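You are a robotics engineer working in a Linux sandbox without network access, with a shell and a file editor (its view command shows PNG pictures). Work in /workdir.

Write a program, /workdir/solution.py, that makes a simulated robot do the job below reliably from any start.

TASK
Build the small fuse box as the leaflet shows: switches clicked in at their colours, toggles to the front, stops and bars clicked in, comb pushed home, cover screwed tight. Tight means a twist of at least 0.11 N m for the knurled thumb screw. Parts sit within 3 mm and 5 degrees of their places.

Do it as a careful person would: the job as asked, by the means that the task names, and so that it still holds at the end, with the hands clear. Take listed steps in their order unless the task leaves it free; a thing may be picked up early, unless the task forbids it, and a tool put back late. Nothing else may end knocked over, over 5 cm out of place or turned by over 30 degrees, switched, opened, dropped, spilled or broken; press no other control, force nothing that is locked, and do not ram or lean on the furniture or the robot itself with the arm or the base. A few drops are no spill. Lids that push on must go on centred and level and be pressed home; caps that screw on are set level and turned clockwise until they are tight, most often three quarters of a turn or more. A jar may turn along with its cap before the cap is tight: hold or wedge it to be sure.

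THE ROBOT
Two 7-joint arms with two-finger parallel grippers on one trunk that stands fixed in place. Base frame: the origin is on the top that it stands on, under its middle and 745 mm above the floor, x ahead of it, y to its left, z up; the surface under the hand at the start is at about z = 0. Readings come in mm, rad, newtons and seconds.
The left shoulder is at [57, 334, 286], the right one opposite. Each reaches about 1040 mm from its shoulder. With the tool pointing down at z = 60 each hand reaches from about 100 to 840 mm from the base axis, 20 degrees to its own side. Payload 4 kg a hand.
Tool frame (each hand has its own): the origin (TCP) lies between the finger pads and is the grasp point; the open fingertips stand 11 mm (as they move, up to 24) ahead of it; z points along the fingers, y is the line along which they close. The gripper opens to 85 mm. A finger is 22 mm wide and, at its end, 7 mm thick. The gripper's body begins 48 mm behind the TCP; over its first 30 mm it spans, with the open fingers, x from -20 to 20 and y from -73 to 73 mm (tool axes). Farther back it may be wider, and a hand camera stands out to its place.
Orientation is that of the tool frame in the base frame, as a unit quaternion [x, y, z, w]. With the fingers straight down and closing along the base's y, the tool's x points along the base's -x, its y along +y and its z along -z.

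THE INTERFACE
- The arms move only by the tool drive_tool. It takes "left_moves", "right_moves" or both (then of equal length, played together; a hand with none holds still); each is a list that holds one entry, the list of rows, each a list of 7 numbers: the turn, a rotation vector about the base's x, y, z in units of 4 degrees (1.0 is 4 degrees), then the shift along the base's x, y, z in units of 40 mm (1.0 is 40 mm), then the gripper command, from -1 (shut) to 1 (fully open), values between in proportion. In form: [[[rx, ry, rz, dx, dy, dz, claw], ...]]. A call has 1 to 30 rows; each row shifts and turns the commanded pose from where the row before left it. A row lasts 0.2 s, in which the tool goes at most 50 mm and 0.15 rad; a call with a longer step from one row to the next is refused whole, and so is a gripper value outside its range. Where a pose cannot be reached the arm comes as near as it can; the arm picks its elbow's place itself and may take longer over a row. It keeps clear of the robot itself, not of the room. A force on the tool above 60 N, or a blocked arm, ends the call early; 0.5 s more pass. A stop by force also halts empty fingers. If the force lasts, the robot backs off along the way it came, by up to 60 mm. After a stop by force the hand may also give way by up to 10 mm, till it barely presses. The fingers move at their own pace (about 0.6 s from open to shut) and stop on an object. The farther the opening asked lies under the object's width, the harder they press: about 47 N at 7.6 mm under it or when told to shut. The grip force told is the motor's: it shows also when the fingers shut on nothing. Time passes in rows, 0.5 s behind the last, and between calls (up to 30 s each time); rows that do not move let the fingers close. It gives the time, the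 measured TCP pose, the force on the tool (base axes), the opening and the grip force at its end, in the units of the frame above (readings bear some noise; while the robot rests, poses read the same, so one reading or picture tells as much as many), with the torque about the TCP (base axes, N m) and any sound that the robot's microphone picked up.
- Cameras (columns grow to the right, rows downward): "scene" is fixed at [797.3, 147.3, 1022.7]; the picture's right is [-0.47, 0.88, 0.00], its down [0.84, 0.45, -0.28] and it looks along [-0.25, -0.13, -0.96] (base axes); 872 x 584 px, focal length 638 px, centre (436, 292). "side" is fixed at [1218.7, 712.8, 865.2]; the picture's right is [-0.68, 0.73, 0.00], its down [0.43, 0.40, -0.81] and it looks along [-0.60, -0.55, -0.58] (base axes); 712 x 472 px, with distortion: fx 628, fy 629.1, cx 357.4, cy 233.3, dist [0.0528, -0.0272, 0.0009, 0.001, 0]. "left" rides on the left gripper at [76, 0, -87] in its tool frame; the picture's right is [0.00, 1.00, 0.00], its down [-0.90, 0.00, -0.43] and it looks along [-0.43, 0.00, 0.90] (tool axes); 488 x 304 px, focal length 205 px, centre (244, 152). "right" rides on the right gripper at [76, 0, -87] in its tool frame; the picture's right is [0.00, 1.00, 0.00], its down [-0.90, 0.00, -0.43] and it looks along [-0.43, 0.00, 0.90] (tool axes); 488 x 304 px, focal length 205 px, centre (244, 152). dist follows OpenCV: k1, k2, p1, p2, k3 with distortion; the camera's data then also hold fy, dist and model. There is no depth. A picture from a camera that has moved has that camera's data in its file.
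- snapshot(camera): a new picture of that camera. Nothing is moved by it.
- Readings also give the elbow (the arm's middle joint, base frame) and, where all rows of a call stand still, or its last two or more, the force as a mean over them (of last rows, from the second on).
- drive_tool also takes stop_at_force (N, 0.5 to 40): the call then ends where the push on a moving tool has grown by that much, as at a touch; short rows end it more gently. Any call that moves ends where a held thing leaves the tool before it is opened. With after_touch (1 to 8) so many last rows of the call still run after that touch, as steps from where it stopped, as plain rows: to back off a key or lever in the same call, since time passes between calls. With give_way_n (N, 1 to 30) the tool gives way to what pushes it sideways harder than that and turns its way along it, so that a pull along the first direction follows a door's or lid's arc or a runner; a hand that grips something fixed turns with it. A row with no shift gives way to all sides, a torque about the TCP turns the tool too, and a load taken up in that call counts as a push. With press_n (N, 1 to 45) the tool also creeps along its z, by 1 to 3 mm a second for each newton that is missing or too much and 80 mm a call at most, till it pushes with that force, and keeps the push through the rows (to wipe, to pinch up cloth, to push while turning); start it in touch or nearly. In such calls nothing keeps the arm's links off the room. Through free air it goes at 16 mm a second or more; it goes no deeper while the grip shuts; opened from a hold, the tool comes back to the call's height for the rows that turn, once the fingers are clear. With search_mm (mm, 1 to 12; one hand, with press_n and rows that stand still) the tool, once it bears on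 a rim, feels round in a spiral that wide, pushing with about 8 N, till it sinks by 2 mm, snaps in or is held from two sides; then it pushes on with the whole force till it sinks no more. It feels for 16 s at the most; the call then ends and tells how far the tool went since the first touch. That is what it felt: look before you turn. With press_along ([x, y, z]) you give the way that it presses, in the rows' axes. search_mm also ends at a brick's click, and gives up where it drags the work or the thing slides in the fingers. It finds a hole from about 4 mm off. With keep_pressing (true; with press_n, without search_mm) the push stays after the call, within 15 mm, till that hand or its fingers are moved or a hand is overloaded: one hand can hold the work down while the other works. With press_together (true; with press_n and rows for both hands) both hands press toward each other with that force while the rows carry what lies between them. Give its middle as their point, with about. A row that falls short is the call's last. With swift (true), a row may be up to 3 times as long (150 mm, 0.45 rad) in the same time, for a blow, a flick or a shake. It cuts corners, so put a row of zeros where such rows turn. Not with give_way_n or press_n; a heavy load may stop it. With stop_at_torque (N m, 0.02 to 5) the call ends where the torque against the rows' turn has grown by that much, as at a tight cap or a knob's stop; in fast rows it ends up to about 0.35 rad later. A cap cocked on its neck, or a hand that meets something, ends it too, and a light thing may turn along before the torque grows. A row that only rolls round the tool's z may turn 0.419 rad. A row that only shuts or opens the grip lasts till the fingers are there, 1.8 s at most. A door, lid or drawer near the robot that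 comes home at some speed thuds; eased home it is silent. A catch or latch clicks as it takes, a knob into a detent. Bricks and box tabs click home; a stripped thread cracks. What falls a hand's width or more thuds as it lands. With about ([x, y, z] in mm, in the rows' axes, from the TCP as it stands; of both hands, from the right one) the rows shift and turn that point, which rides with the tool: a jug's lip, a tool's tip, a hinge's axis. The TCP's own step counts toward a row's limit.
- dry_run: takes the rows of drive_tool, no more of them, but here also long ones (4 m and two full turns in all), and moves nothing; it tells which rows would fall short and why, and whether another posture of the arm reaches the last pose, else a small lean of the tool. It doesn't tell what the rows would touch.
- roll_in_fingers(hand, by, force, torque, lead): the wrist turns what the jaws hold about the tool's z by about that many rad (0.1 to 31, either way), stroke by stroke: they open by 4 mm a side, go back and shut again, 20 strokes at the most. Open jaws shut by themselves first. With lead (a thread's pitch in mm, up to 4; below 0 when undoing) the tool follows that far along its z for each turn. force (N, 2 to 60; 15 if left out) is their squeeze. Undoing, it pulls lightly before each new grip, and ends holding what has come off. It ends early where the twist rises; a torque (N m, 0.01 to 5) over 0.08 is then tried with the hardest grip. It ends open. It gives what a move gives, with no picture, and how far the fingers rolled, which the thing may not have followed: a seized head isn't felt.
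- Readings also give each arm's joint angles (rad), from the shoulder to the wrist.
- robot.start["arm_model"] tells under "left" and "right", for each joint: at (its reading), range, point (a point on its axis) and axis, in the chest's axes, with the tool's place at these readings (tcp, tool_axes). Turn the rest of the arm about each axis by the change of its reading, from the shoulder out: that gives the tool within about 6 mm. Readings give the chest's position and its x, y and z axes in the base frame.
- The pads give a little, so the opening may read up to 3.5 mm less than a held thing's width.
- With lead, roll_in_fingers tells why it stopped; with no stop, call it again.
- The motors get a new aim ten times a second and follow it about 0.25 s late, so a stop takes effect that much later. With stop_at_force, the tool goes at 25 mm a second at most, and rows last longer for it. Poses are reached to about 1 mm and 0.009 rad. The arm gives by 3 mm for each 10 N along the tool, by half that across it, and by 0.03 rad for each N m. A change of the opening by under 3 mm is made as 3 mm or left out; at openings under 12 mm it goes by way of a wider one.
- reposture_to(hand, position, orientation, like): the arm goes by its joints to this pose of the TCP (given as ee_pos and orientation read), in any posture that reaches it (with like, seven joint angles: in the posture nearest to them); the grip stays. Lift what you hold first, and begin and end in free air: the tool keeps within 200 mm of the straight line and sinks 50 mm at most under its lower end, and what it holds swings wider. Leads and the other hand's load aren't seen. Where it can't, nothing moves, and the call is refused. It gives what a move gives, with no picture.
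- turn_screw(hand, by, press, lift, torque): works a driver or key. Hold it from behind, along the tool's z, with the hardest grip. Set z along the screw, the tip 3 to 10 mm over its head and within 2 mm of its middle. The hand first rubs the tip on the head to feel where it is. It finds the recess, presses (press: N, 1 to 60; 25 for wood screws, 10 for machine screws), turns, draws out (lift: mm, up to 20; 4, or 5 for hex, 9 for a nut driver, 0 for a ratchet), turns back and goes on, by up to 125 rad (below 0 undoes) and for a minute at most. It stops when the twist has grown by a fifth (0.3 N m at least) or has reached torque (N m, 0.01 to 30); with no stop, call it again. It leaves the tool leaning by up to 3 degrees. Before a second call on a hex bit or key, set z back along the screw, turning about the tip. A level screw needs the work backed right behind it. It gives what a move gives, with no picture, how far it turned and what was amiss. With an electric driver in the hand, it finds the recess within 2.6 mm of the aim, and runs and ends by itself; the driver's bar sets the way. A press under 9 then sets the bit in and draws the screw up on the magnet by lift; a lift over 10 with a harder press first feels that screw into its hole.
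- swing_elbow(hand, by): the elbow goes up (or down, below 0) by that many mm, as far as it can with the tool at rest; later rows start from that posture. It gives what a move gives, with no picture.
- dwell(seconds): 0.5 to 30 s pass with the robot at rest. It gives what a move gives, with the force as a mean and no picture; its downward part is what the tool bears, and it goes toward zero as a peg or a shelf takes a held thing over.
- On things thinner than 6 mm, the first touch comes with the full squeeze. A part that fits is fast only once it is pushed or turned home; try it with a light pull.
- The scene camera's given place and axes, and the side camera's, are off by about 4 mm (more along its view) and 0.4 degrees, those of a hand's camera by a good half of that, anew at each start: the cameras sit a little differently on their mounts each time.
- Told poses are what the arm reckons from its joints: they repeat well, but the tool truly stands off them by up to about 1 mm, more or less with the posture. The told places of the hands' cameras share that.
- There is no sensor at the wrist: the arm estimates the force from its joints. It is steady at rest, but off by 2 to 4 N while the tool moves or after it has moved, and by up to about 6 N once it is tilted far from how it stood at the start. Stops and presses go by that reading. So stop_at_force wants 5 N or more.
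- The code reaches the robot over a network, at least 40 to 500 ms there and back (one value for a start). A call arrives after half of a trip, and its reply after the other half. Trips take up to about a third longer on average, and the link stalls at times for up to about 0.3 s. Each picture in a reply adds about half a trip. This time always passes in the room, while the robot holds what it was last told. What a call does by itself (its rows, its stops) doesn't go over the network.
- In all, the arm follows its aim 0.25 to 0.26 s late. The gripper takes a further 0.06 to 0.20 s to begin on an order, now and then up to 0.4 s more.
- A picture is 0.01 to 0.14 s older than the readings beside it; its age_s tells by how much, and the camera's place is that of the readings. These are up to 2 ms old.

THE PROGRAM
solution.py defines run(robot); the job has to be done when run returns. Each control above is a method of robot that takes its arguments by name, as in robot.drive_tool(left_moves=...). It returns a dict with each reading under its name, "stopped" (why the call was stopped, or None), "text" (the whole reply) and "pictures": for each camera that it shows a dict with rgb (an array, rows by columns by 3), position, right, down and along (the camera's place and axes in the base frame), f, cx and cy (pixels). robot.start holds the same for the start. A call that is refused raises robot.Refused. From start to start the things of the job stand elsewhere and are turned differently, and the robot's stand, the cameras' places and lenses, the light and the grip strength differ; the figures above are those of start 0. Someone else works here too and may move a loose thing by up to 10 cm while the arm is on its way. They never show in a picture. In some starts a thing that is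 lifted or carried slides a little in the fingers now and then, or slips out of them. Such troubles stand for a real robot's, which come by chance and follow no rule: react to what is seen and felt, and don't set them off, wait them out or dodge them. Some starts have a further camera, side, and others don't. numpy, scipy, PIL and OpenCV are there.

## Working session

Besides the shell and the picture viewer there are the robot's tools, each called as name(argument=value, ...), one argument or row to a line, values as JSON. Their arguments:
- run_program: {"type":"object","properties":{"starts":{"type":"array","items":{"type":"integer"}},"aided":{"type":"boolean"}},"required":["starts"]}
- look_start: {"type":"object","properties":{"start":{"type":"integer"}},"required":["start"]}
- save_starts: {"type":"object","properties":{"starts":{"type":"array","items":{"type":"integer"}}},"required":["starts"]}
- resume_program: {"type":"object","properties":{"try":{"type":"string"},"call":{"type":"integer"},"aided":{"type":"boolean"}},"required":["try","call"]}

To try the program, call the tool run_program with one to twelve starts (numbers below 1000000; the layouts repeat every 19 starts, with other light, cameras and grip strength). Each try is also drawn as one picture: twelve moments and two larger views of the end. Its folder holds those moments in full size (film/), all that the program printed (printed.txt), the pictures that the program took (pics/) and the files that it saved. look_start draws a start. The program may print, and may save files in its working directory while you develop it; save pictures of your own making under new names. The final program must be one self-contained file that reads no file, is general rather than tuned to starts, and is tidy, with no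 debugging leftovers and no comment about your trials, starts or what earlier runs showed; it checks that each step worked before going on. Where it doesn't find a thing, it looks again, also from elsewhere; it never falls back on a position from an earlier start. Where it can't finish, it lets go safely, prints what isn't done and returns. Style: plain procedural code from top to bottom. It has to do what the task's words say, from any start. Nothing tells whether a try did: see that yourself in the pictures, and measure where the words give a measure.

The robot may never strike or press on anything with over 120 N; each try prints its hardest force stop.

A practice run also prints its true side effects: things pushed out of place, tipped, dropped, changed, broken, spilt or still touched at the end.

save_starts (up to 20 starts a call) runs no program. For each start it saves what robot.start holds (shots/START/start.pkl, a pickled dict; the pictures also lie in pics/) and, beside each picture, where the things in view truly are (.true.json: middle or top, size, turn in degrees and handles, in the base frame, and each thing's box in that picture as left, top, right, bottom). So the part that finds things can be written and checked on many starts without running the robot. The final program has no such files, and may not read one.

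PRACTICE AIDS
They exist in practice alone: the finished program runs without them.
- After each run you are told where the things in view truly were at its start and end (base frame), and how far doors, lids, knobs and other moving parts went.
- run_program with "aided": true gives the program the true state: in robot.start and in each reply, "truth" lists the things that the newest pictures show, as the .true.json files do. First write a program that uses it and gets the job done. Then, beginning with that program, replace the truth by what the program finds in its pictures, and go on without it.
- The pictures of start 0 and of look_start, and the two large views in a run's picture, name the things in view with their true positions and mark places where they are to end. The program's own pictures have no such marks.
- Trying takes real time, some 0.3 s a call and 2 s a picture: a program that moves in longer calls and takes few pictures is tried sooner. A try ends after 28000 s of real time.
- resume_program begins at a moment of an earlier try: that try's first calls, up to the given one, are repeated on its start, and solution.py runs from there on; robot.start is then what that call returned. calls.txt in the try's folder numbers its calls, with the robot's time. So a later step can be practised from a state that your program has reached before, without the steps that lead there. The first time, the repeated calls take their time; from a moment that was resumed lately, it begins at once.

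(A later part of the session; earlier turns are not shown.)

```bash
cd /workdir && cat src/40_pictures.py
```

```text
# ---------------------------------------------------------------- pictures

TOPPLED = 0.4  # how much a guess counts that isn't upright
TALL = 100.0  # nothing stands higher than this unless it was set on end


def picture_of(data, camera):
    """A picture with its camera's pose as told, and the parts of the robot that stand in its way."""
    axes = Rotation.from_matrix(np.c_[data["right"], data["down"], data["along"]]).as_matrix()
    rgb = np.asarray(data["rgb"], np.float32)
    picture = SimpleNamespace(camera=camera, told=pose_of(axes, data["position"]), focal=data["f"],
                              centre=np.array([data["cx"], data["cy"]]), size=np.array(rgb.shape[1::-1]),
                              rgb=cv2.GaussianBlur(rgb, (0, 0), 0.6), hand=[], misfit=None)
    if camera in HANDS:
        picture.hand = [(shape_of(gripper_blocks(opening(camera), "mask")), tool(camera))]
    else:
        picture.hand = [(shape_of(arm_blocks(hand)), np.eye(4)) for hand in HANDS]
    return picture


def look(camera):
    data = command("snapshot", camera=camera)["pictures"][camera]
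    dump(camera, data)  #DBG
    return picture_of(data, camera)


def camera_pose(picture):
    return picture.told @ state.mount[picture.camera]


def project(picture, points):
    local = apply(inverse(camera_pose(picture)), points)
    return picture.centre + picture.focal * local[:, :2] / np.maximum(local[:, 2:], 1)


def cast_pixels(picture, shape, pixels):
    """Distance, block number and tone number of what the shape shows at these pixels."""
    pose = camera_pose(picture)
    rays = unit(np.c_[(pixels - picture.centre) / picture.focal, np.ones(len(pixels))]) @ pose[:3, :3].T
    parts = [cast(shape, pose[:3, 3], part) for part in np.array_split(rays, len(rays) // 5000 + 1)]
    distance, blocks, normals = [np.concatenate(column) for column in zip(*parts)]
    return distance, blocks, np.where(blocks < 0, TABLE, shape.colours[blocks] + len(COLOURS) * (normals[:, 2] < 0.5))


def tones_of(rgb):
    """Logarithmic brightness, red over green and green over blue."""
    red, green, blue = np.moveaxis(np.log(rgb + 6), -1, 0)
    return np.stack([(red + green + blue) / 3, red - green, green - blue], axis=-1)


def balance(picture, mat_tones):
    """Work out how badly each tone fits each pixel (0 to 100), given how the mat looks in this picture."""
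    tones = (tones_of(picture.rgb) - np.float32(mat_tones)).reshape(-1, 3).T.copy()
    misses = ((((tones - row[:3, None]) / row[3:, None]) ** 2).sum(axis=0) for row in TONES)
    picture.misfit = np.array([np.int8(100 * miss / (miss + 7)) for miss in misses])
    state.mat_tones[picture.camera] = mat_tones


def expect(picture, items, afresh=True):
    """Take the items as known: note how far away they are at each pixel, and how badly they fit it."""
    rows, columns = np.mgrid[1:picture.size[1]:2, 1:picture.size[0]:2]
    distance, _, tones = [image.reshape(rows.shape).repeat(2, axis=0).repeat(2, axis=1).ravel() for image in
                          cast_pixels(picture, joined(items + picture.hand), np.c_[columns.ravel(), rows.ravel()])]
    if picture.misfit is None:
        bare, usual = tones_of(picture.rgb.reshape(-1, 3)[tones == MAT][::7]), state.mat_tones.get(picture.camera)
        if usual is not None:
            bare = bare[(np.abs(bare - usual) < [0.6, 0.1, 0.1]).all(axis=1)]
        balance(picture, np.median(bare, axis=0) if len(bare) > 200 or usual is None else usual)
    known, colours = picture.misfit[tones, np.arange(len(tones))].clip(0, 70), tones % len(COLOURS)
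    known[colours == MASK], known[colours == BACKDROP], ground = 0, 15, colours <= TABLE
    known[ground] = np.minimum(known, picture.misfit[:TABLE + 1].min(axis=0) + 15)[ground]
    if not afresh:
        known, distance = np.where(distance < picture.distance, known, picture.known), \
            np.minimum(distance, picture.distance)
    picture.known, picture.distance = known, np.float32(distance)


def support(picture, surface, poses, every=1):
    """For each pose: how many more pixels are explained with a thing there, and how many it fills."""
    places, normals, areas, colours = [column[::every] for column in vars(surface).values()]
    places, normals = np.float32(np.c_[places, np.ones(len(places))].T), np.float32(normals.T)
    (width, height), (middle_x, middle_y) = picture.size.tolist(), picture.centre.tolist()
    explained, filled = [], []
    for part in np.array_split(poses, len(poses) * len(areas) // 50000 + 1):
        local = np.float32(inverse(camera_pose(picture))[:3] @ part)
        x, y, z = [np.ascontiguousarray(local[:, axis]) @ places for axis in range(3)]
        eyes = -np.einsum("nij,ni->nj", local[:, :, :3], local[:, :, 3])
        facing = np.maximum(eyes @ normals - (places[:3] * normals).sum(axis=0), 0)
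        scale = np.float32(picture.focal) / np.maximum(z, 20)
        column, row = np.int32(x * scale + middle_x), np.int32(y * scale + middle_y)
        seen = (column > 0) & (column < width) & (row > 0) & (row < height)
        pixel = (row * width + column) * seen
        seen &= x * x + y * y + z * z < (picture.distance.take(pixel) + 1.5) ** 2
        tones = colours + len(COLOURS) * (np.float32(part[:, 2, :3]) @ normals < 0.5)
        gain = picture.known.take(pixel) - picture.misfit.take(tones * (width * height) + pixel)
        weight = facing * seen * (scale * scale * scale) * np.float32(areas * every / picture.focal)
        explained.append((weight * gain).sum(axis=1) / 100)
        filled.append(weight.sum(axis=1))
    return np.concatenate(explained), np.concatenate(filled)


def merit(pictures, kind, poses, every=1):
    """What a thing explains at each pose, counting more where it stands upright and explains most of what it fills."""
    explained, filled = np.sum([support(picture, kind.surface, poses, every) for picture in pictures], axis=0)
    upright = (poses[:, 2, 2] > 0.9) | (len(pictures) > 1)
    return explained * (explained / (filled + 30)) ** 2 * np.where(upright, 1, TOPPLED)


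def moved_about(poses, offsets, angles):
    """Every pose turned about its own upright by each angle and shifted by each offset."""
    turns = np.array([about_z(angle)[:3, :3] for angle in angles])
    result = np.tile(np.float32(poses)[:, None, None], (1, len(angles), len(offsets), 1, 1))
    result[..., :3, :3] = turns[None, :, None] @ result[..., :3, :3]
    result[..., :offsets.shape[1], 3] += offsets
    return result.reshape(-1, 4, 4)


def grid(half_x, half_y, step):
    axes = [np.arange(-int(half / step), int(half / step) + 1) * step for half in (half_x, half_y)]
    return np.stack(np.meshgrid(*axes), axis=-1).reshape(-1, 2)


def polish(picture, kind, pose):
    """The best pose near this one on the same ground, with its merit."""
    for part in (1, 0.5, 0.5, 0.5, 0.25, 0.25, 0.12):
        step = kind.step * part
        poses = moved_about([pose @ shift(*kind.middle)], grid(step, step, step), np.array([0, -8, 8]) * part)
        poses = poses @ shift(*-kind.middle)
        merits = merit([picture], kind, poses)
        pose = poses[merits.argmax()]
    return merits.max(), pose_of(turn(turn_vector(pose)), pose[:3, 3])


def guesses(picture, kind, spots):
    """Poses worth a closer look for a kind of thing that rests with its middle over one of the spots."""
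    kept = []
    for rest in [rest for rest in kind.rests if 2 * rest[2, 3] < TALL]:
        for part in np.array_split(spots, len(spots) // 500 + 1):
            angles = np.arange(0, kind.period if abs(rest[2, 2]) > 0.9 else 360, 12)
            poses = moved_about([rest], part, angles) @ np.float32(shift(*-kind.middle))
            explained, filled = support(picture, kind.surface, poses, len(kind.surface.areas) // 60)
            kept.append(poses[explained > -0.05 * filled])
    return np.concatenate(kept)


def alike(poses, pose, kind):
    """Which poses differ little from this one."""
    near = np.linalg.norm((poses - pose)[:, :3] @ np.r_[kind.middle, 1], axis=1) < 2.5 * kind.step
    return near & (np.abs(poses - pose)[:, :3, :3].max(axis=(1, 2)) < 0.8)


def best_guess(picture, kind, poses, count=4):
    """Polish the best few different poses; gives the merit and pose of the winner."""
    poses = poses[np.argsort(-merit([picture], kind, poses))]
    found = []
    while len(poses) and len(found) < count:
        found.append(polish(picture, kind, poses[0]))
        poses = poses[~alike(poses, poses[0], kind)]
    return max(found, key=lambda pair: pair[0], default=(0.0, None))


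def visible_edges(picture, shape, pose, others):
    """Edge points of a shape that the picture should show: places, pixels, directions across them, tone steps."""
    scene, eye = joined([(shape, pose)] + others + picture.hand), camera_pose(picture)[:3, 3]
    spacing = max(2.5 * np.linalg.norm(pose[:3, 3] - eye) / picture.focal, shape.halves.max() / 30)
    places, directions, blocks = edge_points(joined([(shape, pose)]), eye, spacing)
    pixels = project(picture, places)
    inside = ((pixels > 5) & (pixels < picture.size - 5)).all(axis=1)
    places, directions, blocks, pixels = places[inside], directions[inside], blocks[inside], pixels[inside]
    across = unit(project(picture, places + 0.1 * directions) - pixels) @ [[0, 1], [-1, 0]]
    near = [cast_pixels(picture, scene, pixels + side * across) for side in (-0.05, 0.05)]
    keep = np.abs(np.minimum(near[0][0], near[1][0]) - np.linalg.norm(places - eye, axis=1)) < 0.6
    keep &= (near[0][1] == blocks) | (near[1][1] == blocks)
    places, pixels, across = places[keep], pixels[keep], across[keep]
    first, second = [cast_pixels(picture, scene, pixels + side * across)[2] for side in (-1.2, 1.2)]
    sides = np.array([first, second]) % len(COLOURS)
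    keep = (first != second) & (sides != MASK).all(axis=0)
    steps = (TONES[second] - TONES[first])[:, :3] * (sides != BACKDROP).all(axis=0)[:, None]
    return places[keep], pixels[keep], across[keep], steps[keep]


def edge_offsets(picture, pixels, across, expected, reach):
    """How far across each expected edge the picture shows one, and how clearly (0 to 1)."""
    steps = np.arange(-reach - 1, reach + 1.01, 0.5)
    lines = pixels[:, None] + steps[:, None] * across[:, None] - 0.5
    along = (across @ [[0, 1], [-1, 0]])[:, None]
    profile = sum(cv2.remap(picture.rgb, np.float32(lines + aside * along), None, cv2.INTER_CUBIC,
                            borderMode=cv2.BORDER_REPLICATE) for aside in (-1, 0, 1)).clip(0) / 3
    slope = np.linalg.norm(profile[:, 2:] - profile[:, :-2], axis=2)
    tones = tones_of(profile)
    change = (tones[:, 2:] - tones[:, :-2]) * [1, 2, 2]
    agreement = (unit(change) * unit(expected * [1, 2, 2])[:, None]).sum(axis=2)
    clarity = np.clip(np.linalg.norm(change, axis=2) / 0.2 - 0.15, 0, 1) * np.clip(0.5 + 0.7 * agreement, 0, 1)
    clarity = clarity[:, 1:-1] * (slope[:, 1:-1] >= slope[:, 2:]) * (slope[:, 1:-1] > slope[:, :-2])
    best = (clarity * np.exp(-(steps[2:-2] / reach) ** 2)).argmax(axis=1)
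    rows = np.arange(len(best))
    before, peak, after = [slope[rows, best + k] for k in range(3)]
    between_steps = np.clip(0.25 * (before - after) / (before - 2 * peak + after - 1e-6), -0.25, 0.25)
    return steps[best + 2] + between_steps, clarity[rows, best]


def nudge(values):
    """A small shift (mm) and turn (degrees) as a pose."""
    return pose_of(turn(np.radians(values[3:])), values[:3])


def fit(pictures, shape, start, slack, others, mount_slack=None, reaches=(6, 4, 3, 2, 1.5, 1.5), pivot=np.eye(4)):
    """Fit a shape's edges to pictures of one camera; with mount_slack the camera's mount is fitted as well.

    The slack says how far the pose may shift and turn in the pivot's axes (given in the shape's frame).
    Gives the pose and the share of its edges that the pictures show.
    """
    camera, values = pictures[0].camera, np.zeros(12)
    mount, spreads = state.mount[camera], np.r_[slack, np.full(6, 1e-4) if mount_slack is None else mount_slack]
    pose, share = start, 0.0
    for reach in reaches:
        columns = []
        for picture in pictures:
            places, pixels, across, expected = visible_edges(picture, shape, pose, others)
            if len(places) < 8:
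                continue
            changes = [frame @ nudge(sign * 0.01 * small) @ inverse(frame)
                       for frame, sign in ((pose @ pivot, 1), (camera_pose(picture), -1)) for small in np.eye(6)]
            slopes = [((project(picture, apply(change, places)) - pixels) * across).sum(axis=1) / 0.01
                      for change in changes]
            columns.append((np.transpose(slopes), *edge_offsets(picture, pixels, across, expected, reach)))
        if not columns:
            return start, 0.0
        slopes, offsets, clarity = map(np.concatenate, zip(*columns))
        step = np.zeros(12)
        for _ in range(6):
            weights = clarity / (1 + ((offsets - slopes @ step) / (0.3 * reach)) ** 2) / reach ** 2
            step = np.linalg.solve(slopes.T @ (slopes * weights[:, None]) + np.diag(spreads ** -2.0),
                                   slopes.T @ (weights * offsets) - values / spreads ** 2)
        values += step
        pose, state.mount[camera] = start @ pivot @ nudge(values[:6]) @ inverse(pivot), mount @ nudge(values[6:])
        share = np.mean((clarity > 0.15) & (np.abs(offsets - slopes @ step) < 0.9))
    return pose, share
```

```bash
cd /workdir && cat src/45_finding.py
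```

```text
# ---------------------------------------------------------------- finding things

LEAST_LIKENESS, FAINT_SHARE, LEAST_SHARE, SURE_SHARE = 0.1, 0.4, 0.5, 0.6
SLIM = 5e4  # mm3 of the box round a thing
ANY_WAY_UP = np.array([pose_of(matrix) for matrix in Rotation.random(1200, 0).as_matrix()])


def items_of(things):
    return [(thing.kind.shape, thing.pose) for thing in things if thing.pose is not None]


def surroundings(*left_out):
    """All that is known to stand on the table, as (shape, pose) pairs."""
    things = [thing for thing in state.things if not any(thing is one for one in left_out)]
    pedestals = [(PEDESTAL, shift(*state.arms[hand].shoulder[:2])) for hand in HANDS]
    fixed = [(KINDS["bench"].shape, state.bench), (FLOOR, state.bench), (EASEL, state.leaflet)]
    return items_of(things) + fixed + pedestals


def middle_of(thing):
    return apply(thing.pose, thing.kind.middle)


def likeness(picture, kind, pose):
    """The share of its pixels that a thing at this pose explains."""
    explained, filled = support(picture, kind.surface, pose[None])
    return explained[0] / (filled[0] + 30)


def is_buried(kind, pose):
    """Whether much of a thing at this pose would be inside the base and what is built on it."""
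    points, base = apply(pose, kind.outline), items_of([state.base])
    return bool(base) and np.mean(points[:, 2] < height_at(height_map(base), points) - 3) > 0.4


def find_bench(picture):
    """The mat's pose, with y towards the leaflet behind it; None where the picture shows no mat."""
    tones = tones_of(picture.rgb[::3, ::3]).reshape(-1, 3)
    low, high = np.percentile(tones[:, 0], [90, 97])
    balance(picture, np.median(tones[(tones[:, 0] >= low) & (tones[:, 0] <= high)], axis=0) - [0.86, -0.18, -0.18])
    contrast = (picture.misfit[TABLE] - picture.misfit[MAT]) // 4
    picture.misfit[:] = picture.known = 0 * contrast
    picture.misfit[MAT], picture.misfit[TABLE] = -contrast, 4 * contrast
    picture.distance = np.full(len(contrast), 1e4, np.float32)
    kind = KINDS["bench"]
    spots = np.c_[grid(250, 300, 12) + [450, 0]] @ np.eye(2, 3) + [0, 0, TABLE_TOP]
    poses = moved_about([np.eye(4)], spots, np.arange(0, 180, 5))
    pose = best_guess(picture, kind, poses[np.argsort(-merit([picture], kind, poses, 16))[:1000]])[1]
    found, picture.misfit = likeness(picture, kind, pose), None
    if found < 0.03:
        return None
    pose = pose if pose[:3, 1] @ pose[:3, 3] < 0 else pose @ about_z(180)
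    return fit([picture], shape_of(bench_blocks()[:1]), pose, [10, 10, 0.1, 0.01, 0.01, 2], [], reaches=(8, 6, 4, 2))[0]


def find_leaflet(picture):
    """The pose of the leaflet's foot; where it doesn't show well, it is taken to stand hard behind the mat."""
    kind, nearest = KINDS["leaflet"], state.bench @ shift(y=MAT_Y + 12)
    expect(picture, [(KINDS["bench"].shape, state.bench)])
    poses = moved_about([nearest @ shift(y=30)], grid(180, 40, 10) @ nearest[:2, :2].T, np.arange(-12, 13, 3))
    poses = poses[np.argsort(-merit([picture], kind, poses, 4))[:900:10]].astype(float)
    pose, share = max((fit([picture], kind.shape, pose, [12, 12, 0.5, 0.5, 0.1, 4], [], None, (12, 10, 8, 6, 4, 3, 2))
                       for pose in poses), key=lambda pair: pair[1])
    log("leaflet", (inverse(state.bench) @ pose)[:2, 3], share)  #DBG
    return pose if share > SURE_SHARE else nearest


def lose(thing):
    """Give up a thing's pose, but remember where it was."""
    if thing.pose is not None:
        thing.last, thing.former = middle_of(thing), [thing.pose]
    thing.pose, thing.views, thing.clarity = None, [], 0.0


def shown(picture, kind, points, size):
    """Round each point: the share of pixels that nothing known explains and that have the colours of this kind."""
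    pixels = project(picture, points).astype(int)
    inside = ((pixels >= 0) & (pixels < picture.size)).all(axis=1)
    blur = int(size * picture.focal / np.linalg.norm(points.mean(axis=0) - picture.told[:3, 3])) + 3
    tones = np.unique(kind.shape.colours)
    image = picture.known - picture.misfit[np.r_[tones, tones + len(COLOURS)]].min(axis=0) > 10
    image = cv2.blur(np.float32(image).reshape(picture.size[::-1]), (blur, blur))
    return image[(pixels * inside[:, None])[:, 1], (pixels * inside[:, None])[:, 0]] * inside


def promising(picture, kind, places):
    """Spots for a thing to rest on, among these places on the mat or table, where the picture shows its colours."""
    floors = surroundings(*[thing for thing in state.things if kind.big or not thing.kind.big])
    spots = np.c_[places, np.maximum(height_at(height_map(floors), places), TABLE_TOP)]
    return spots[(shown(picture, kind, spots + [0, 0, kind.size.min() / 2], kind.size.min()) > 0.3)
                 & (spots[:, 2] < PAD_TOP + 1)]


def is_level(pose):
    return np.abs(pose[2, :3]).max() > 0.99999


def is_tall(thing):
    return np.ptp(apply(thing.pose, thing.kind.outline)[:, 2]) > TALL


def refine(picture, thing, pose):
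    """Fit a resting thing to the picture's edges, from this guess. Gives the pose and the share of edges seen.

    A thing that lies askew is fitted together with its earlier views.
    """
    level, others = inverse(pose) @ shift(*apply(pose, thing.kind.middle)), surroundings(thing)
    if thing.views and not is_level(pose):
        pose = fit([picture, *thing.views], thing.kind.shape, pose, [2] * 6, others, None, (3, 2, 1.5), level)[0]
        return pose, fit([picture], thing.kind.shape, pose, [0.5] * 6, others, None, (2, 1.5), level)[1]
    return fit([picture], thing.kind.shape, pose, [5, 5, 0.3, 0.2, 0.2, 6], others, pivot=level,
               reaches=(6, 4, 3, 2, 1.5, 1.5) if picture.camera in HANDS else (3, 2, 1.5))


def untwisted(kind, pose):
    """The pose of a round thing with its x axis level; that of any other thing as it is."""
    axis = pose[:3, 2]
    across = unit(np.cross(axis, [0, 0, 1] if abs(axis[2]) < 0.99 else [0, 1, 0]))
    return pose_of(np.c_[across, np.cross(axis, across), axis], pose[:3, 3]) if kind.period < 90 else pose


def shows_shank(picture, kind, pose):
    """Whether this would be an upright screw, though something bright stands in the middle of its dark head."""
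    if kind is not KINDS["screw"] or pose[2, 2] < 0.9:
        return False
    places = grid(8, 8, 0.5)
    pixels = project(picture, apply(pose @ shift(z=kind.size[2]), places[np.hypot(*places.T) < 8] @ np.eye(2, 3)))
    columns, rows = pixels.astype(int).clip(0, picture.size - 1).T
    usual, brightest = np.percentile(tones_of(picture.rgb[rows, columns])[:, 0], [30, 97])
    return brightest - usual > 0.35


def refine_each_rest(picture, thing, pose, poses):
    """Refine a guess and its rivals among the poses, which rest otherwise in the same place; gives the best."""
    kind, rivals = thing.kind, [pose]
    poses = poses[np.linalg.norm((poses - pose)[:, :2] @ np.r_[kind.middle, 1], axis=1) < 25]
    for rest in kind.rests if picture.camera in HANDS else ():
        if rest[2, :3] @ pose[2, :3] < 0.9:
            rivals.append(best_guess(picture, kind, poses[poses[:, 2, :3] @ rest[2, :3] > 0.9][:100], 2)[1])
    fits = [refine(picture, thing, rival) for rival in rivals if rival is not None]
    scores = [share + likeness(picture, kind, pose) - 0.5 * shows_shank(picture, kind, pose) for pose, share in fits]
    if len(fits) > 1: log("  rests", *[f"{pose[2, :3].round().astype(int)}:{share:.2f}/{score:.2f}" for (pose, share), score in zip(fits, scores)])  #DBG
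    return fits[np.argmax(scores) if max(scores) > scores[0] + 0.07 else 0]


def spot(picture, things, region):
    """Search a region (its pose, half length and half width) for these things, the clearest first."""
    frame, half_x, half_y = region
    waiting = {thing.name: [one for one in things if one.name == thing.name] for thing in things}
    poses, best, misses = {}, {}, 0
    for name, (thing, *_) in waiting.items():
        places = grid(half_x, half_y, thing.kind.step) @ frame[:2, :2].T + frame[:2, 3]
        poses[name] = guesses(picture, thing.kind, promising(picture, thing.kind, places))
        best[name] = np.inf, None, False
    while best and misses < 4 + len(things):
        name = max(best, key=lambda key: best[key][0])
        thing, (_, pose, fresh) = waiting[name][0], best[name]
        if not fresh:
            merits = merit([picture], thing.kind, poses[name], 4)
            poses[name] = poses[name][np.argsort(-merits)[:(merits > 0).sum()]]
            best[name] = (*best_guess(picture, thing.kind, poses[name][:300]), True)
            continue
        if pose is None or likeness(picture, thing.kind, pose) < LEAST_LIKENESS:
            del best[name]
            continue
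        fitted, share = refine_each_rest(picture, thing, pose, poses[name])
        if name != "holder" and (share < 0.7 or picture.camera in HANDS): log("  spot", picture.camera, name, apply(fitted, thing.kind.middle), heading(fitted[:3, 0]), "up", fitted[2, 2], "share", share, "like", likeness(picture, thing.kind, pose))  #DBG
        if share > LEAST_SHARE and not is_buried(thing.kind, fitted):
            thing.pose, thing.clarity = fitted, share + likeness(picture, thing.kind, fitted)
            waiting[name].pop(0)
            expect(picture, items_of([thing]), afresh=False)
        else:
            distance = picture.distance
            expect(picture, [(thing.kind.shape, pose)], afresh=False)
            picture.distance, misses = distance, misses + 1
            state.leads.append((name, apply(pose, thing.kind.middle)))
        best = {key: (*value[:2], False) for key, value in best.items() if waiting[key]}


def spot_missing(picture, volumes=(1e6, SLIM, 1e4, 0)):
    """Search the mat and its borders for the things that have no pose, in groups of falling volume."""
    expect(picture, surroundings())
    for most, least in zip((np.inf, *volumes), volumes):
        things = [thing for thing in state.things if thing.pose is None and least < thing.kind.size.prod() <= most]
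        spot(picture, things, (state.bench, MAT_X + 90, MAT_Y + 30))


def heights_over(ground, outline, poses):
    """For each pose, how far the outline stays over the ground."""
    points = np.float32(outline) @ poses[:, :3, :3].transpose(0, 2, 1) + poses[:, None, :3, 3]
    return (points[..., 2] - height_at(ground, points.reshape(-1, 3)).reshape(points.shape[:2])).min(axis=1)


def likely_middles(pictures, kind, place, ground):
    """Points round a place, spread over several spots, at which the pictures show the colours of this kind."""
    step, middles = 1.5 * kind.step, []
    places = grid(230, 230, step) + place[:2]
    floor = np.maximum(height_at(cv2.erode(ground, np.ones((15, 15), np.uint8)), places), TABLE_TOP)
    points = np.concatenate([np.c_[places, floor + height] for height in
                             np.arange(kind.size.min() / 2, kind.size.max() / 2 + 25, step)])
    scores = sum(np.sqrt(shown(picture, kind, points, size)) for picture in pictures for size in np.sort(kind.size)[1:])
    best = np.argsort(-scores)[:50000]
    points, scores = points[best], scores[best]
    for _ in range(500):
        middles.append(points[scores.argmax()])
        away = np.linalg.norm(points - middles[-1], axis=1)
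        scores *= (away > 0) * np.where(away < 0.6 * kind.size.max(), 0.998, 1)
    return np.array(middles)


def climb(pictures, kind, middles, ground):
    """The few different poses, any way up and about these middles, that fit pictures and ground best."""
    random, back = np.random.default_rng(0), np.float32(shift(*-kind.middle))
    firm, few = cv2.erode(ground, np.ones((5, 5), np.uint8)), len(kind.surface.areas) // 60

    def worth(tried, every):
        outline = kind.outline[::max(every, 3)]
        buried, afloat = [heights_over(floor, outline, tried @ back) for floor in (firm, ground)]
        resting = np.exp(-(np.minimum(buried, 0) / 8) ** 2) * (1 + np.exp(-(np.maximum(afloat, 0) / 5) ** 2))
        worths, possible = np.zeros(len(tried)), resting > 0.2
        if possible.any():
            worths[possible] = merit(pictures, kind, tried[possible] @ back, every) * resting[possible]
        return worths

    level = np.array([about_z(angle) @ placed(rest, 0) for rest in kind.rests for angle in range(0, 360, 10)])
    starts = (moved_about(turns, middle[None], [0]) for turns in (level, ANY_WAY_UP) for middle in middles)
    poses = np.concatenate([tried[np.argsort(-worth(tried, few))[:5]] for tried in starts])
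    for count, every, scales in ((500, few, np.linspace(1, 0.5, 6)), (60, 4, np.linspace(0.8, 0.3, 10)),
                                 (10, 1, np.linspace(0.5, 0.1, 10))):
        waiting, poses = poses[np.argsort(-worth(poses, every))], []
        while len(waiting) and len(poses) < count:
            poses.append(waiting[0])
            waiting = waiting[(np.abs(waiting - waiting[0]) > [0.35, 0.35, 0.35, 3 * kind.step]).any(axis=(1, 2))]
        poses = np.array(poses)
        for scale in scales:
            steps = random.normal(size=(24, 6)) * scale * np.r_[0, np.ones(23)][:, None]
            tried = np.repeat(poses[:, None], 24, axis=1)
            tried[..., :3, :3] = Rotation.from_rotvec(0.17 * steps[:, 3:]).as_matrix() @ tried[..., :3, :3]
            tried[..., :3, 3] += kind.step * steps[:, :3]
            best = worth(tried.reshape(-1, 4, 4), every).reshape(-1, 24).argmax(axis=1)
            poses = tried[np.arange(len(poses)), best]
    return [pose_of(turn(turn_vector(pose)), pose[:3, 3]) @ shift(*-kind.middle) for pose in poses]


def rolled(kind, pose):
    """The pose rolled about the thing's length in eighths of a turn, and the same end for end."""
    length, across = np.eye(3)[np.argsort(-kind.size)[:2]]
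    return [pose @ shift(*kind.middle) @ pose_of(turn(np.pi * end * across) @ turn(np.pi * eighth / 4 * length))
            @ shift(*-kind.middle) for end in (0, 1) for eighth in range(8)]


def laid_flat(kind, pose):
    """The pose set level on the mat or table, where it is nearly that; else the pose as it is."""
    axis, middle = np.abs(pose[2, :3]).argmax(), apply(pose, kind.middle)
    if abs(pose[2, axis]) < 0.996 or apply(pose, kind.outline)[:, 2].min() > PAD_TOP + 2:
        return pose
    pose = pose_of(turn(np.cross(pose[:3, axis], [0, 0, pose[2, axis]])) @ pose[:3, :3], middle) @ shift(*-kind.middle)
    floor = max(TABLE_TOP, height_at(height_map([(KINDS["bench"].shape, state.bench)]), middle[None])[0])
    return shift(z=floor - apply(pose, kind.outline)[:, 2].min()) @ pose


def spot_tumbled(pictures, thing, place):
    """Search round a place, in pictures from several sides, for a thing that may lie any way up and on anything."""
    kind, others = thing.kind, surroundings(thing)
    ground = height_map(surroundings(thing, *[one for one in state.things if one.name == "holder"]))

    def fitted(guess):
        pose, share = fit(pictures, kind.shape, guess, [3, 3, 3, 6, 6, 6], others, pivot=shift(*kind.middle))
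        like = np.mean([likeness(picture, kind, pose) for picture in pictures])
        if share > 0.45: log("  tumbled", thing.name, apply(pose, kind.middle), "z row", pose[2, :3] * 10, "share", share, "like", like, "over", clearance(ground, apply(pose, kind.outline)))  #DBG
        return (share + like) * (like > 0 and not is_buried(kind, pose)), share, pose

    tried = climb(pictures, kind, likely_middles(pictures, kind, place, ground), ground)
    worth, share, pose = max(map(fitted, tried + thing.former), key=lambda found: found[0])
    if share < 0.85:
        worth, share, pose = max(map(fitted, rolled(kind, pose)), key=lambda found: found[0])
    if worth > thing.clarity and share > (LEAST_SHARE if kind.size.prod() < SLIM else FAINT_SHARE):
        thing.pose, thing.views, thing.clarity = laid_flat(kind, untwisted(kind, pose)), pictures, worth
        for picture in pictures:
            expect(picture, items_of([thing]), afresh=False)


def locate(hand, thing):
    """Find a thing with a hand's camera: where it is thought to be, or else round about."""
    picture, frame = look(hand), shift(*middle_of(thing))
    if thing.views or is_tall(thing):
        thing.pose, share = refine(picture, thing, thing.pose)
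        log("  askew", middle_of(thing), "share", share)  #DBG
        if share > (SURE_SHARE if is_level(thing.pose) else FAINT_SHARE):
            return True
    lose(thing)
    expect(picture, surroundings())
    for reach in (5 * thing.kind.step, 130):
        if thing.pose is None:
            spot(picture, [thing], (frame, reach, reach))
    if thing.name == "screw":
        spot(picture, [one for one in state.things if one.name == "holder" and one.pose is None], (frame, 90, 90))
    return thing.pose is not None


def likely_changes(picture, pads):
    """The few slides and swings about the pads that would best explain how the held thing looks."""
    thing, found = state.held, []
    changes = np.array([shift(x, 0, z) @ pads @ about_y(angle) @ inverse(pads)
                        for x in range(-9, 10, 3) for z in range(-3, 19, 3) for angle in np.arange(-60, 61, 2.5)])
    changes = changes[np.argsort(-support(picture, thing.kind.surface, tool(thing.hand) @ changes @ thing.taken, 3)[0])]
    while len(found) < 4:
        found.append(changes[0])
        changes = changes[(np.abs(changes @ pads - changes[0] @ pads) > [0.15, 0.15, 0.15, 4]).any(axis=(1, 2))]
    return found


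def check_hold(picture):
    """Measure how the held thing sits, as it may slide or swing in the fingers.

    False where it isn't seen, or where it has slid and is too slim for one camera to tell which way.
    """
    thing, here, pads = state.held, tool(state.held.hand), shift(z=fingertip(state.held.grip.width) - 8)
    others, taken = surroundings(), here @ thing.taken

    def fitted(change, slack):
        guess = here @ change @ thing.taken
        pivot = inverse(guess) @ here @ pads
        return fit([picture], thing.kind.shape, guess, slack, others, None, (3, 2, 1.5, 1.5), pivot)

    firm, share = fitted(np.eye(4), [0.4, 0.7, 0.7, 0.25, 0.3, 0.3])
    fits = [(firm, share + 0.17)]
    if share < 0.7:
        expect(picture, others)
        slides = [shift(z=z) for z in (0, 3, 6, 10, 14)] + [shift(x=x) for x in (-6, -3, 3, 6)]
        fits += [fitted(change, [1.5, 0.7, 1.5, 0.25, 3, 0.3]) for change in slides + likely_changes(picture, pads)]
    pose, share = max(fits, key=lambda pair: pair[1] - 0.004 * sum(gap_between(pair[0], taken)))
    rows = [project(picture, apply(place, thing.kind.outline))[:, 1] for place in (pose, taken)]
    slim, slid = thing.kind.size.prod() < SLIM, np.median(np.abs(rows[0] - rows[1])) > 3
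    change = inverse(here) @ pose @ inverse(thing.taken)  #DBG
    log("  hold", change[:3, 3], np.degrees(turn_vector(change)), "share", share, "firm", fits[0][1] - 0.17, "px", np.median(np.abs(rows[0] - rows[1])), "SLID" * int(slid), "w", opening(thing.hand))  #DBG
    if share > LEAST_SHARE:
        thing.hold = inverse(here) @ (firm if slim and not slid else pose)
    return share > LEAST_SHARE and not (slim and slid)


def check_base(picture):
    """Measure afresh where the base stands with all that is built on it."""
    base, before = state.base, state.base.pose
    if state.held:
        picture.hand.append((state.held.kind.shape, tool(state.held.hand) @ state.held.hold))
    level = shift(*before[:2, 3], PAD_TOP) @ about_z(heading(before[:3, 0]))
    pose, share = fit([picture], base.kind.shape, level, [4, 4, 0.8, 0.2, 0.2, 3], surroundings(base))
    change = inverse(before) @ pose  #DBG
    log("  base", change[:3, 3], np.degrees(turn_vector(change)), "share", share)  #DBG
    base.pose = pose if share > SURE_SHARE else None
    if base.pose is None:
        expect(picture, surroundings())
        spot(picture, [base], (level, 120, 120))
    found = base.pose is not None
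    base.pose = base.pose if found else before
    return found
```

```bash
cd /workdir && cat src/50_planning.py
```

```text
# ---------------------------------------------------------------- planning

LIFT, LET_GO, OVER_ALL = 115.0, 4.0, 260.0
ROOMS = ((16, 5, 0.0), (9, 2, 0.4), (6, 0, 1.5))  # spare opening, margin round the fingers, cost


def hover(pose, height=LIFT):
    return shift(z=height) @ pose


def backed_off(pose, distance):
    """The tool pose drawn back as steeply upward as it can without moving along the fingers' closing line."""
    return shift(*distance * unit([0, 0, 1] - pose[2, 1] * pose[:3, 1])) @ pose


@cache
def hand_outline(width):
    return np.r_[outline_points(shape_of(gripper_blocks(min(width, OPEN))), 3.5), WRIST_OUTLINE]


def grounds_for(thing):
    """Height maps of what stands round a thing, one for each margin."""
    return [height_map(surroundings(thing), margin) for _, margin, _ in ROOMS]


def room_for(pose, width, grounds):
    """How much wider than the thing the fingers can open at this tool pose, and what that tightness costs."""
    way_in = [pose, backed_off(pose, 25)] if abs(pose[2, 1]) > 0.1 else [pose]
    for (spare, _, cost), ground in zip(ROOMS, grounds):
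        tests = [(pose, width), *[(place, width + spare) for place in way_in]]
        if all(clearance(ground, apply(place, hand_outline(round(wide)))) > 0.2 for place, wide in tests):
            return spare, cost
    return 0, np.inf


def effort(pose, width, grounds):
    """What it costs each hand to hold a thing at this tool pose; infinite where it can't."""
    lean = np.degrees(np.arccos(np.clip(-pose[2, 2], -1, 1)))
    if lean > 62 or abs(pose[2, 1]) > 0.6:
        return np.full(2, np.inf)
    strains = np.array([max(posture_for(hand, place)[1] for place in (pose, hover(pose))) for hand in HANDS])
    return strains + lean / 40 + (room_for(pose, width, grounds)[1] if strains.min() < np.inf else 0)


def efforts(grips, pose, grounds, seating=False):
    """The efforts of these grips on a thing at this pose, for each hand."""
    return np.reshape([effort(pose @ grip.pose, grip.width, grounds) if grip.seats or not seating else [np.inf] * 2
                       for grip in grips], (-1, 2))


def seats_for(kind, seat):
    """The ways in which a thing fits its seat on the base."""
    return [seat @ about_z(angle) for angle in range(0, 360, kind.period)]


def with_first_turn(kind, costs):
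    """The costs of the ways to seat a thing, given that a screw is turned on to the next way before it is let go."""
    return np.maximum(costs, np.roll(costs, 1, axis=0)) if kind is KINDS["screw"] else np.array(costs)


def seating_efforts(kind, seat, grounds):
    exact = grounds[-1:] * len(ROOMS)
    costs = [efforts(kind.grips, state.base.pose @ way, exact, True) for way in seats_for(kind, seat)]
    return with_first_turn(kind, costs).min(axis=0)


def free_poses(kind, grounds):
    """Poses in which a thing can be put down on free parts of the mat."""
    room = cv2.distanceTransform(np.uint8(np.abs(grounds[0] - MAT_TOP) < 0.6), cv2.DIST_L2, 3)
    poses = []
    for _ in range(9):
        place = cv2.minMaxLoc(room)[3]
        cv2.circle(room, place, 70, 0, -1)
        spot_pose = placed(state.bench, [*(place - MAP_ORIGIN), MAT_TOP])
        poses += [spot_pose @ about_z(angle) @ rest @ shift(*-kind.middle)
                  for angle in range(0, 360, 45) for rest in kind.rests]
    return [pose for pose in poses if np.abs(height_at(grounds[0], apply(pose, kind.outline)) - MAT_TOP).max() < 0.6]


def detours(kind, seat, grounds):
    """Poses to put a thing down in, the efforts of the grips there, and what remains to do from each."""
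    poses, seating = free_poses(kind, grounds), seating_efforts(kind, seat, grounds)
    taking, leaving = [np.reshape([efforts(kind.grips, hover(pose, gap), grounds) for pose in poses],
                                  (-1, *seating.shape)) for gap in (0, LET_GO)]
    upright = 7.0 if kind is KINDS["screw"] else 2.0
    risk, onward = np.array([upright if pose[2, 2] > 0.9 else 3.0 for pose in poses]), seating
    for _ in range(3):
        remaining = (taking + onward).min(axis=(1, 2), initial=np.inf) + risk
        onward = np.minimum(seating, (leaving + remaining[:, None, None]).min(axis=0, initial=np.inf))
    return poses, onward, remaining


def taking_efforts(thing, pose, grips, grounds):
    """The efforts of taking a thing up; grips that are near a hand count less, those that have failed more."""
    costs = efforts(grips, pose, grounds) + [0.4 * is_parked(hand) for hand in HANDS]
    for number in np.flatnonzero(costs.min(axis=1) < np.inf):
        grip = grips[number]
        costs[number] += [min(0.004 * sum(gap_between(tool(hand), hover(pose @ grip.pose))), 0.5) for hand in HANDS]
        costs[number] += grip.cost + 0.6 * sum(max(gap_between(grip.pose, one.pose)) < 8 for one in thing.failed) ** 2
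    return costs


def choose_grip(thing, seat):
    """The best way to take a thing up on its way to its seat: cost, hand and grip.

    Of the poses in which the thing looks the same, it is given the one that goes with the grip.
    """
    kind, grounds = thing.kind, grounds_for(thing)
    poses = seats_for(kind, untwisted(kind, thing.pose))
    here = np.array([taking_efforts(thing, pose, kind.grips, grounds) for pose in poses])
    costs = here + seating_efforts(kind, seat, grounds)
    if costs.min() > 3.4 and here.min() < np.inf:
        costs = here + detours(kind, seat, grounds)[1]
    pose, grip, hand = np.unravel_index(costs.argmin(), costs.shape)
    thing.pose = poses[pose]
    usual = costs.min(), HANDS[hand], kind.grips[grip]
    if costs.min() < np.inf and len(thing.failed) < 3:
        return usual
    return min(usual, choose_face_grip(thing, seat, grounds), key=lambda plan: plan[0])


def entry(thing, grip):
    """The tool pose from which the hand goes straight into a grip: from above, but from behind at a tall thing."""
    grasp = thing.pose @ grip.pose
    if is_tall(thing):
        return grasp @ shift(z=-45)
    top, tips = apply(thing.pose, thing.kind.outline)[:, 2].max(), apply(grasp, hand_outline(round(grip.width)))
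    return backed_off(grasp, top - tips[:, 2].min() + 12)


def fouls(thing, grip):
    """Whether the hand would strike the thing itself on its way into this grip."""
    ways = [grip.pose, *between(grip.pose, inverse(thing.pose) @ entry(thing, grip), 14)]
    return any(within(thing.kind.shape, apply(way, hand_outline(round(grip.width + 5))), 1).any() for way in ways)


def choose_face_grip(thing, seat, grounds):
    """The best way to get a thing by any two faces to a free part of the mat: cost, hand and grip."""
    grips, best = face_grips(thing.name), (np.inf, None, None)
    here, (poses, _, remaining) = taking_efforts(thing, thing.pose, grips, grounds), detours(thing.kind, seat, grounds)
    remaining = np.minimum(remaining, 30)
    for number in np.argsort(here.min(axis=1))[:400]:
        grip = grips[number]
        if here[number].min() + remaining.min(initial=np.inf) < best[0] - 2 and not fouls(thing, grip):
            leaving = np.array([effort(hover(pose, LET_GO) @ grip.pose, grip.width, grounds) for pose in poses])
            costs = here[number] + (leaving + remaining[:, None]).min(axis=0)
            best = min(best, (costs.min(), HANDS[costs.argmin()], grip), key=lambda plan: plan[0])
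    log("  face grips", len(grips), (here.min(axis=1) < np.inf).sum(), best[0])  #DBG
    return best


def rough_grip(thing):
    """The tool's pose in the held thing's frame; a slide or a slight swing since it was gripped is left out."""
    return thing.grip.pose if gap_between(inverse(thing.hold), thing.grip.pose)[1] < 6 else inverse(thing.hold)


def choose_seat(hand, seat):
    """Of the ways in which the held thing fits its seat, the best that the hand can reach; None if there is none."""
    thing, ways = state.held, seats_for(state.held.kind, seat)
    grounds, poses = grounds_for(thing)[-1:] * len(ROOMS), [state.base.pose @ way @ rough_grip(thing) for way in ways]
    costs = with_first_turn(thing.kind, [effort(pose, thing.grip.width, grounds)[HANDS.index(hand)] for pose in poses])
    costs += [0.002 * gap_between(pose, tool(hand))[1] for pose in poses]
    return ways[np.argmin(costs)] if min(costs) < np.inf and thing.grip.seats else None


def joint_travel(hand, goal):
    angles = posture_for(hand, goal)[0]
    return np.inf if angles is None else np.abs(angles - joints(hand)).sum()


def choose_rest(hand, seat):
    """Where to put the held thing down so as to take it up better: its pose and the tool's."""
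    thing, grounds = state.held, grounds_for(state.held)
    poses, _, remaining = detours(thing.kind, seat, grounds)
    for grip in (rough_grip(thing), thing.grip.pose):
        costs = [effort(hover(pose, LET_GO) @ grip, thing.grip.width, grounds)[HANDS.index(hand)] + min(rest, 30)
                 + 0.05 * joint_travel(hand, hover(pose) @ grip) for pose, rest in zip(poses, remaining)]
        if min(costs, default=np.inf) < np.inf:
            return poses[np.argmin(costs)], poses[np.argmin(costs)] @ grip
    return thing.origin, thing.origin @ thing.grip.pose


def choose_drag(thing):
    """How to draw a thing out of a tight place by its top: the hand, the tool's pose on it and the way; or None."""
    ground, crowd = [height_map(surroundings(thing), margin) for margin in (0, 25)]
    outline, middle, options = apply(thing.pose, thing.kind.outline), middle_of(thing), []
    ways = [distance * about_z(angle)[:3, 0] for angle in range(0, 360, 15) for distance in (15, 30, 50)]
    ways = [way for way in ways if apply(inverse(state.bench), middle + way)[1] > 20 - MAT_Y]
    hindrance = [np.maximum(height_at(crowd, outline + way) - outline[:, 2], 0).mean() - 5 * min(
        0, *[clearance(ground, outline + part * way) for part in (0.25, 0.5, 0.75, 1)]) for way in ways]
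    way, top = ways[np.argmin(hindrance)], outline[np.linalg.norm((outline - middle)[:, :2], axis=1) < 12, 2].max()
    for lean in (0, 20, 35):
        for angle in range(0, 360, 30):
            for side in (0, 180):
                pose = shift(*middle[:2], top) @ about_z(angle) @ about_y(lean) @ about_z(side) @ POINT_DOWN
                pose = pose @ shift(z=-fingertip(0))
                if all(clearance(ground, apply(pose, hand_outline(0)) + part * way) > 1 for part in (0, 0.5, 1)):
                    options += [(max(posture_for(hand, place)[1] for place in (pose, hover(pose))) + lean / 40,
                                 (hand, pose, way)) for hand in HANDS]
    return min([option for option in options if option[0] < np.inf], key=lambda option: option[0], default=(0, None))[1]


def way_room(hand, poses, ground, outline):
    """How far the hand stays over everything while it goes by its joints from pose to pose."""
    postures = [posture_for(hand, pose)[0] for pose in poses]
    if any(angles is None for angles in postures):
        return -np.inf
    return min(clearance(ground, apply(chain(hand, start + (end - start) * part)[0], outline))
               for start, end in zip(postures, postures[1:]) for part in np.linspace(0.05, 0.95, 16))


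def plan_way(hand, goal):
    """Poses to pass by the joints, from straight over the tool's place to straight over the goal."""
    start, ground, outline = tool(hand), height_map(surroundings(), 8), hand_outline(round(state.width[hand]))
    if state.held:
        outline = np.r_[hand_outline(round(opening(hand))), apply(state.held.hold, state.held.kind.outline)]
    best = (-np.inf, [start, goal])
    for height in range(100, 420, 30):
        highs, lows = [raised(pose, max(pose[2, 3], height)) for pose in (start, goal)], [best[1][0], best[1][-1]]
        first, last = [high if posture_for(hand, high)[1] < 2 else low for high, low in zip(highs, lows)]
        middle = shift(*(first[:3, 3] + last[:3, 3]) / 2)
        for stops in ([], [placed(first, middle[:3, 3])], [placed(last, middle[:3, 3])], [placed(first, last[:3, 3])],
                      [placed(last, first[:3, 3])]):
            if all(posture_for(hand, pose)[1] < 2 for pose in stops):
                room = way_room(hand, [first, *stops, last], ground, outline)
                best = max(best, (room, [first, *stops, last]), key=lambda pair: pair[0])
                if room > 15:
                    return best[1]
    log("  TIGHT WAY", best[0])  #DBG
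    return best[1]


def parking(hand):
    side, foot = 1 if hand == "left" else -1, shift(*state.arms[hand].shoulder[:2])
    return foot @ about_z(35 * side) @ shift(480, 0, 380) @ about_z(90 * side) @ POINT_DOWN


def is_parked(hand):
    return gap_between(tool(hand), parking(hand))[0] < 30


def views_of(hand, target, count, distance):
    """Tool poses, well apart, from which a hand's camera looks down at the target."""
    ground, views = height_map(surroundings(), 15), []
    for aside in (0, 70):
        aim = target + aside * unit((state.arms[hand].shoulder - target) * [1, 1, 0])
        for lean in (0, 20):
            away = about_z(heading(target - state.arms[hand].shoulder)) @ about_y(-lean)
            for angle in range(0, 360, 15):
                pose = away @ about_z(angle) @ POINT_DOWN
                pose = placed(pose, aim - apply(pose @ state.lens, [0, 0, distance]))
                if clearance(ground, apply(pose, hand_outline(OPEN))) > 20:
                    views.append((posture_for(hand, pose)[1] + aside / 200 + lean / 60, pose))
    views, chosen = [view for view in views if view[0] < 2], []
    while views and len(chosen) < count:
        chosen.append(min(views, key=lambda view: view[0] - sum(
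            np.sqrt(gap_between(view[1], pose)[1] / 90) for pose in chosen))[1])
    return chosen
```

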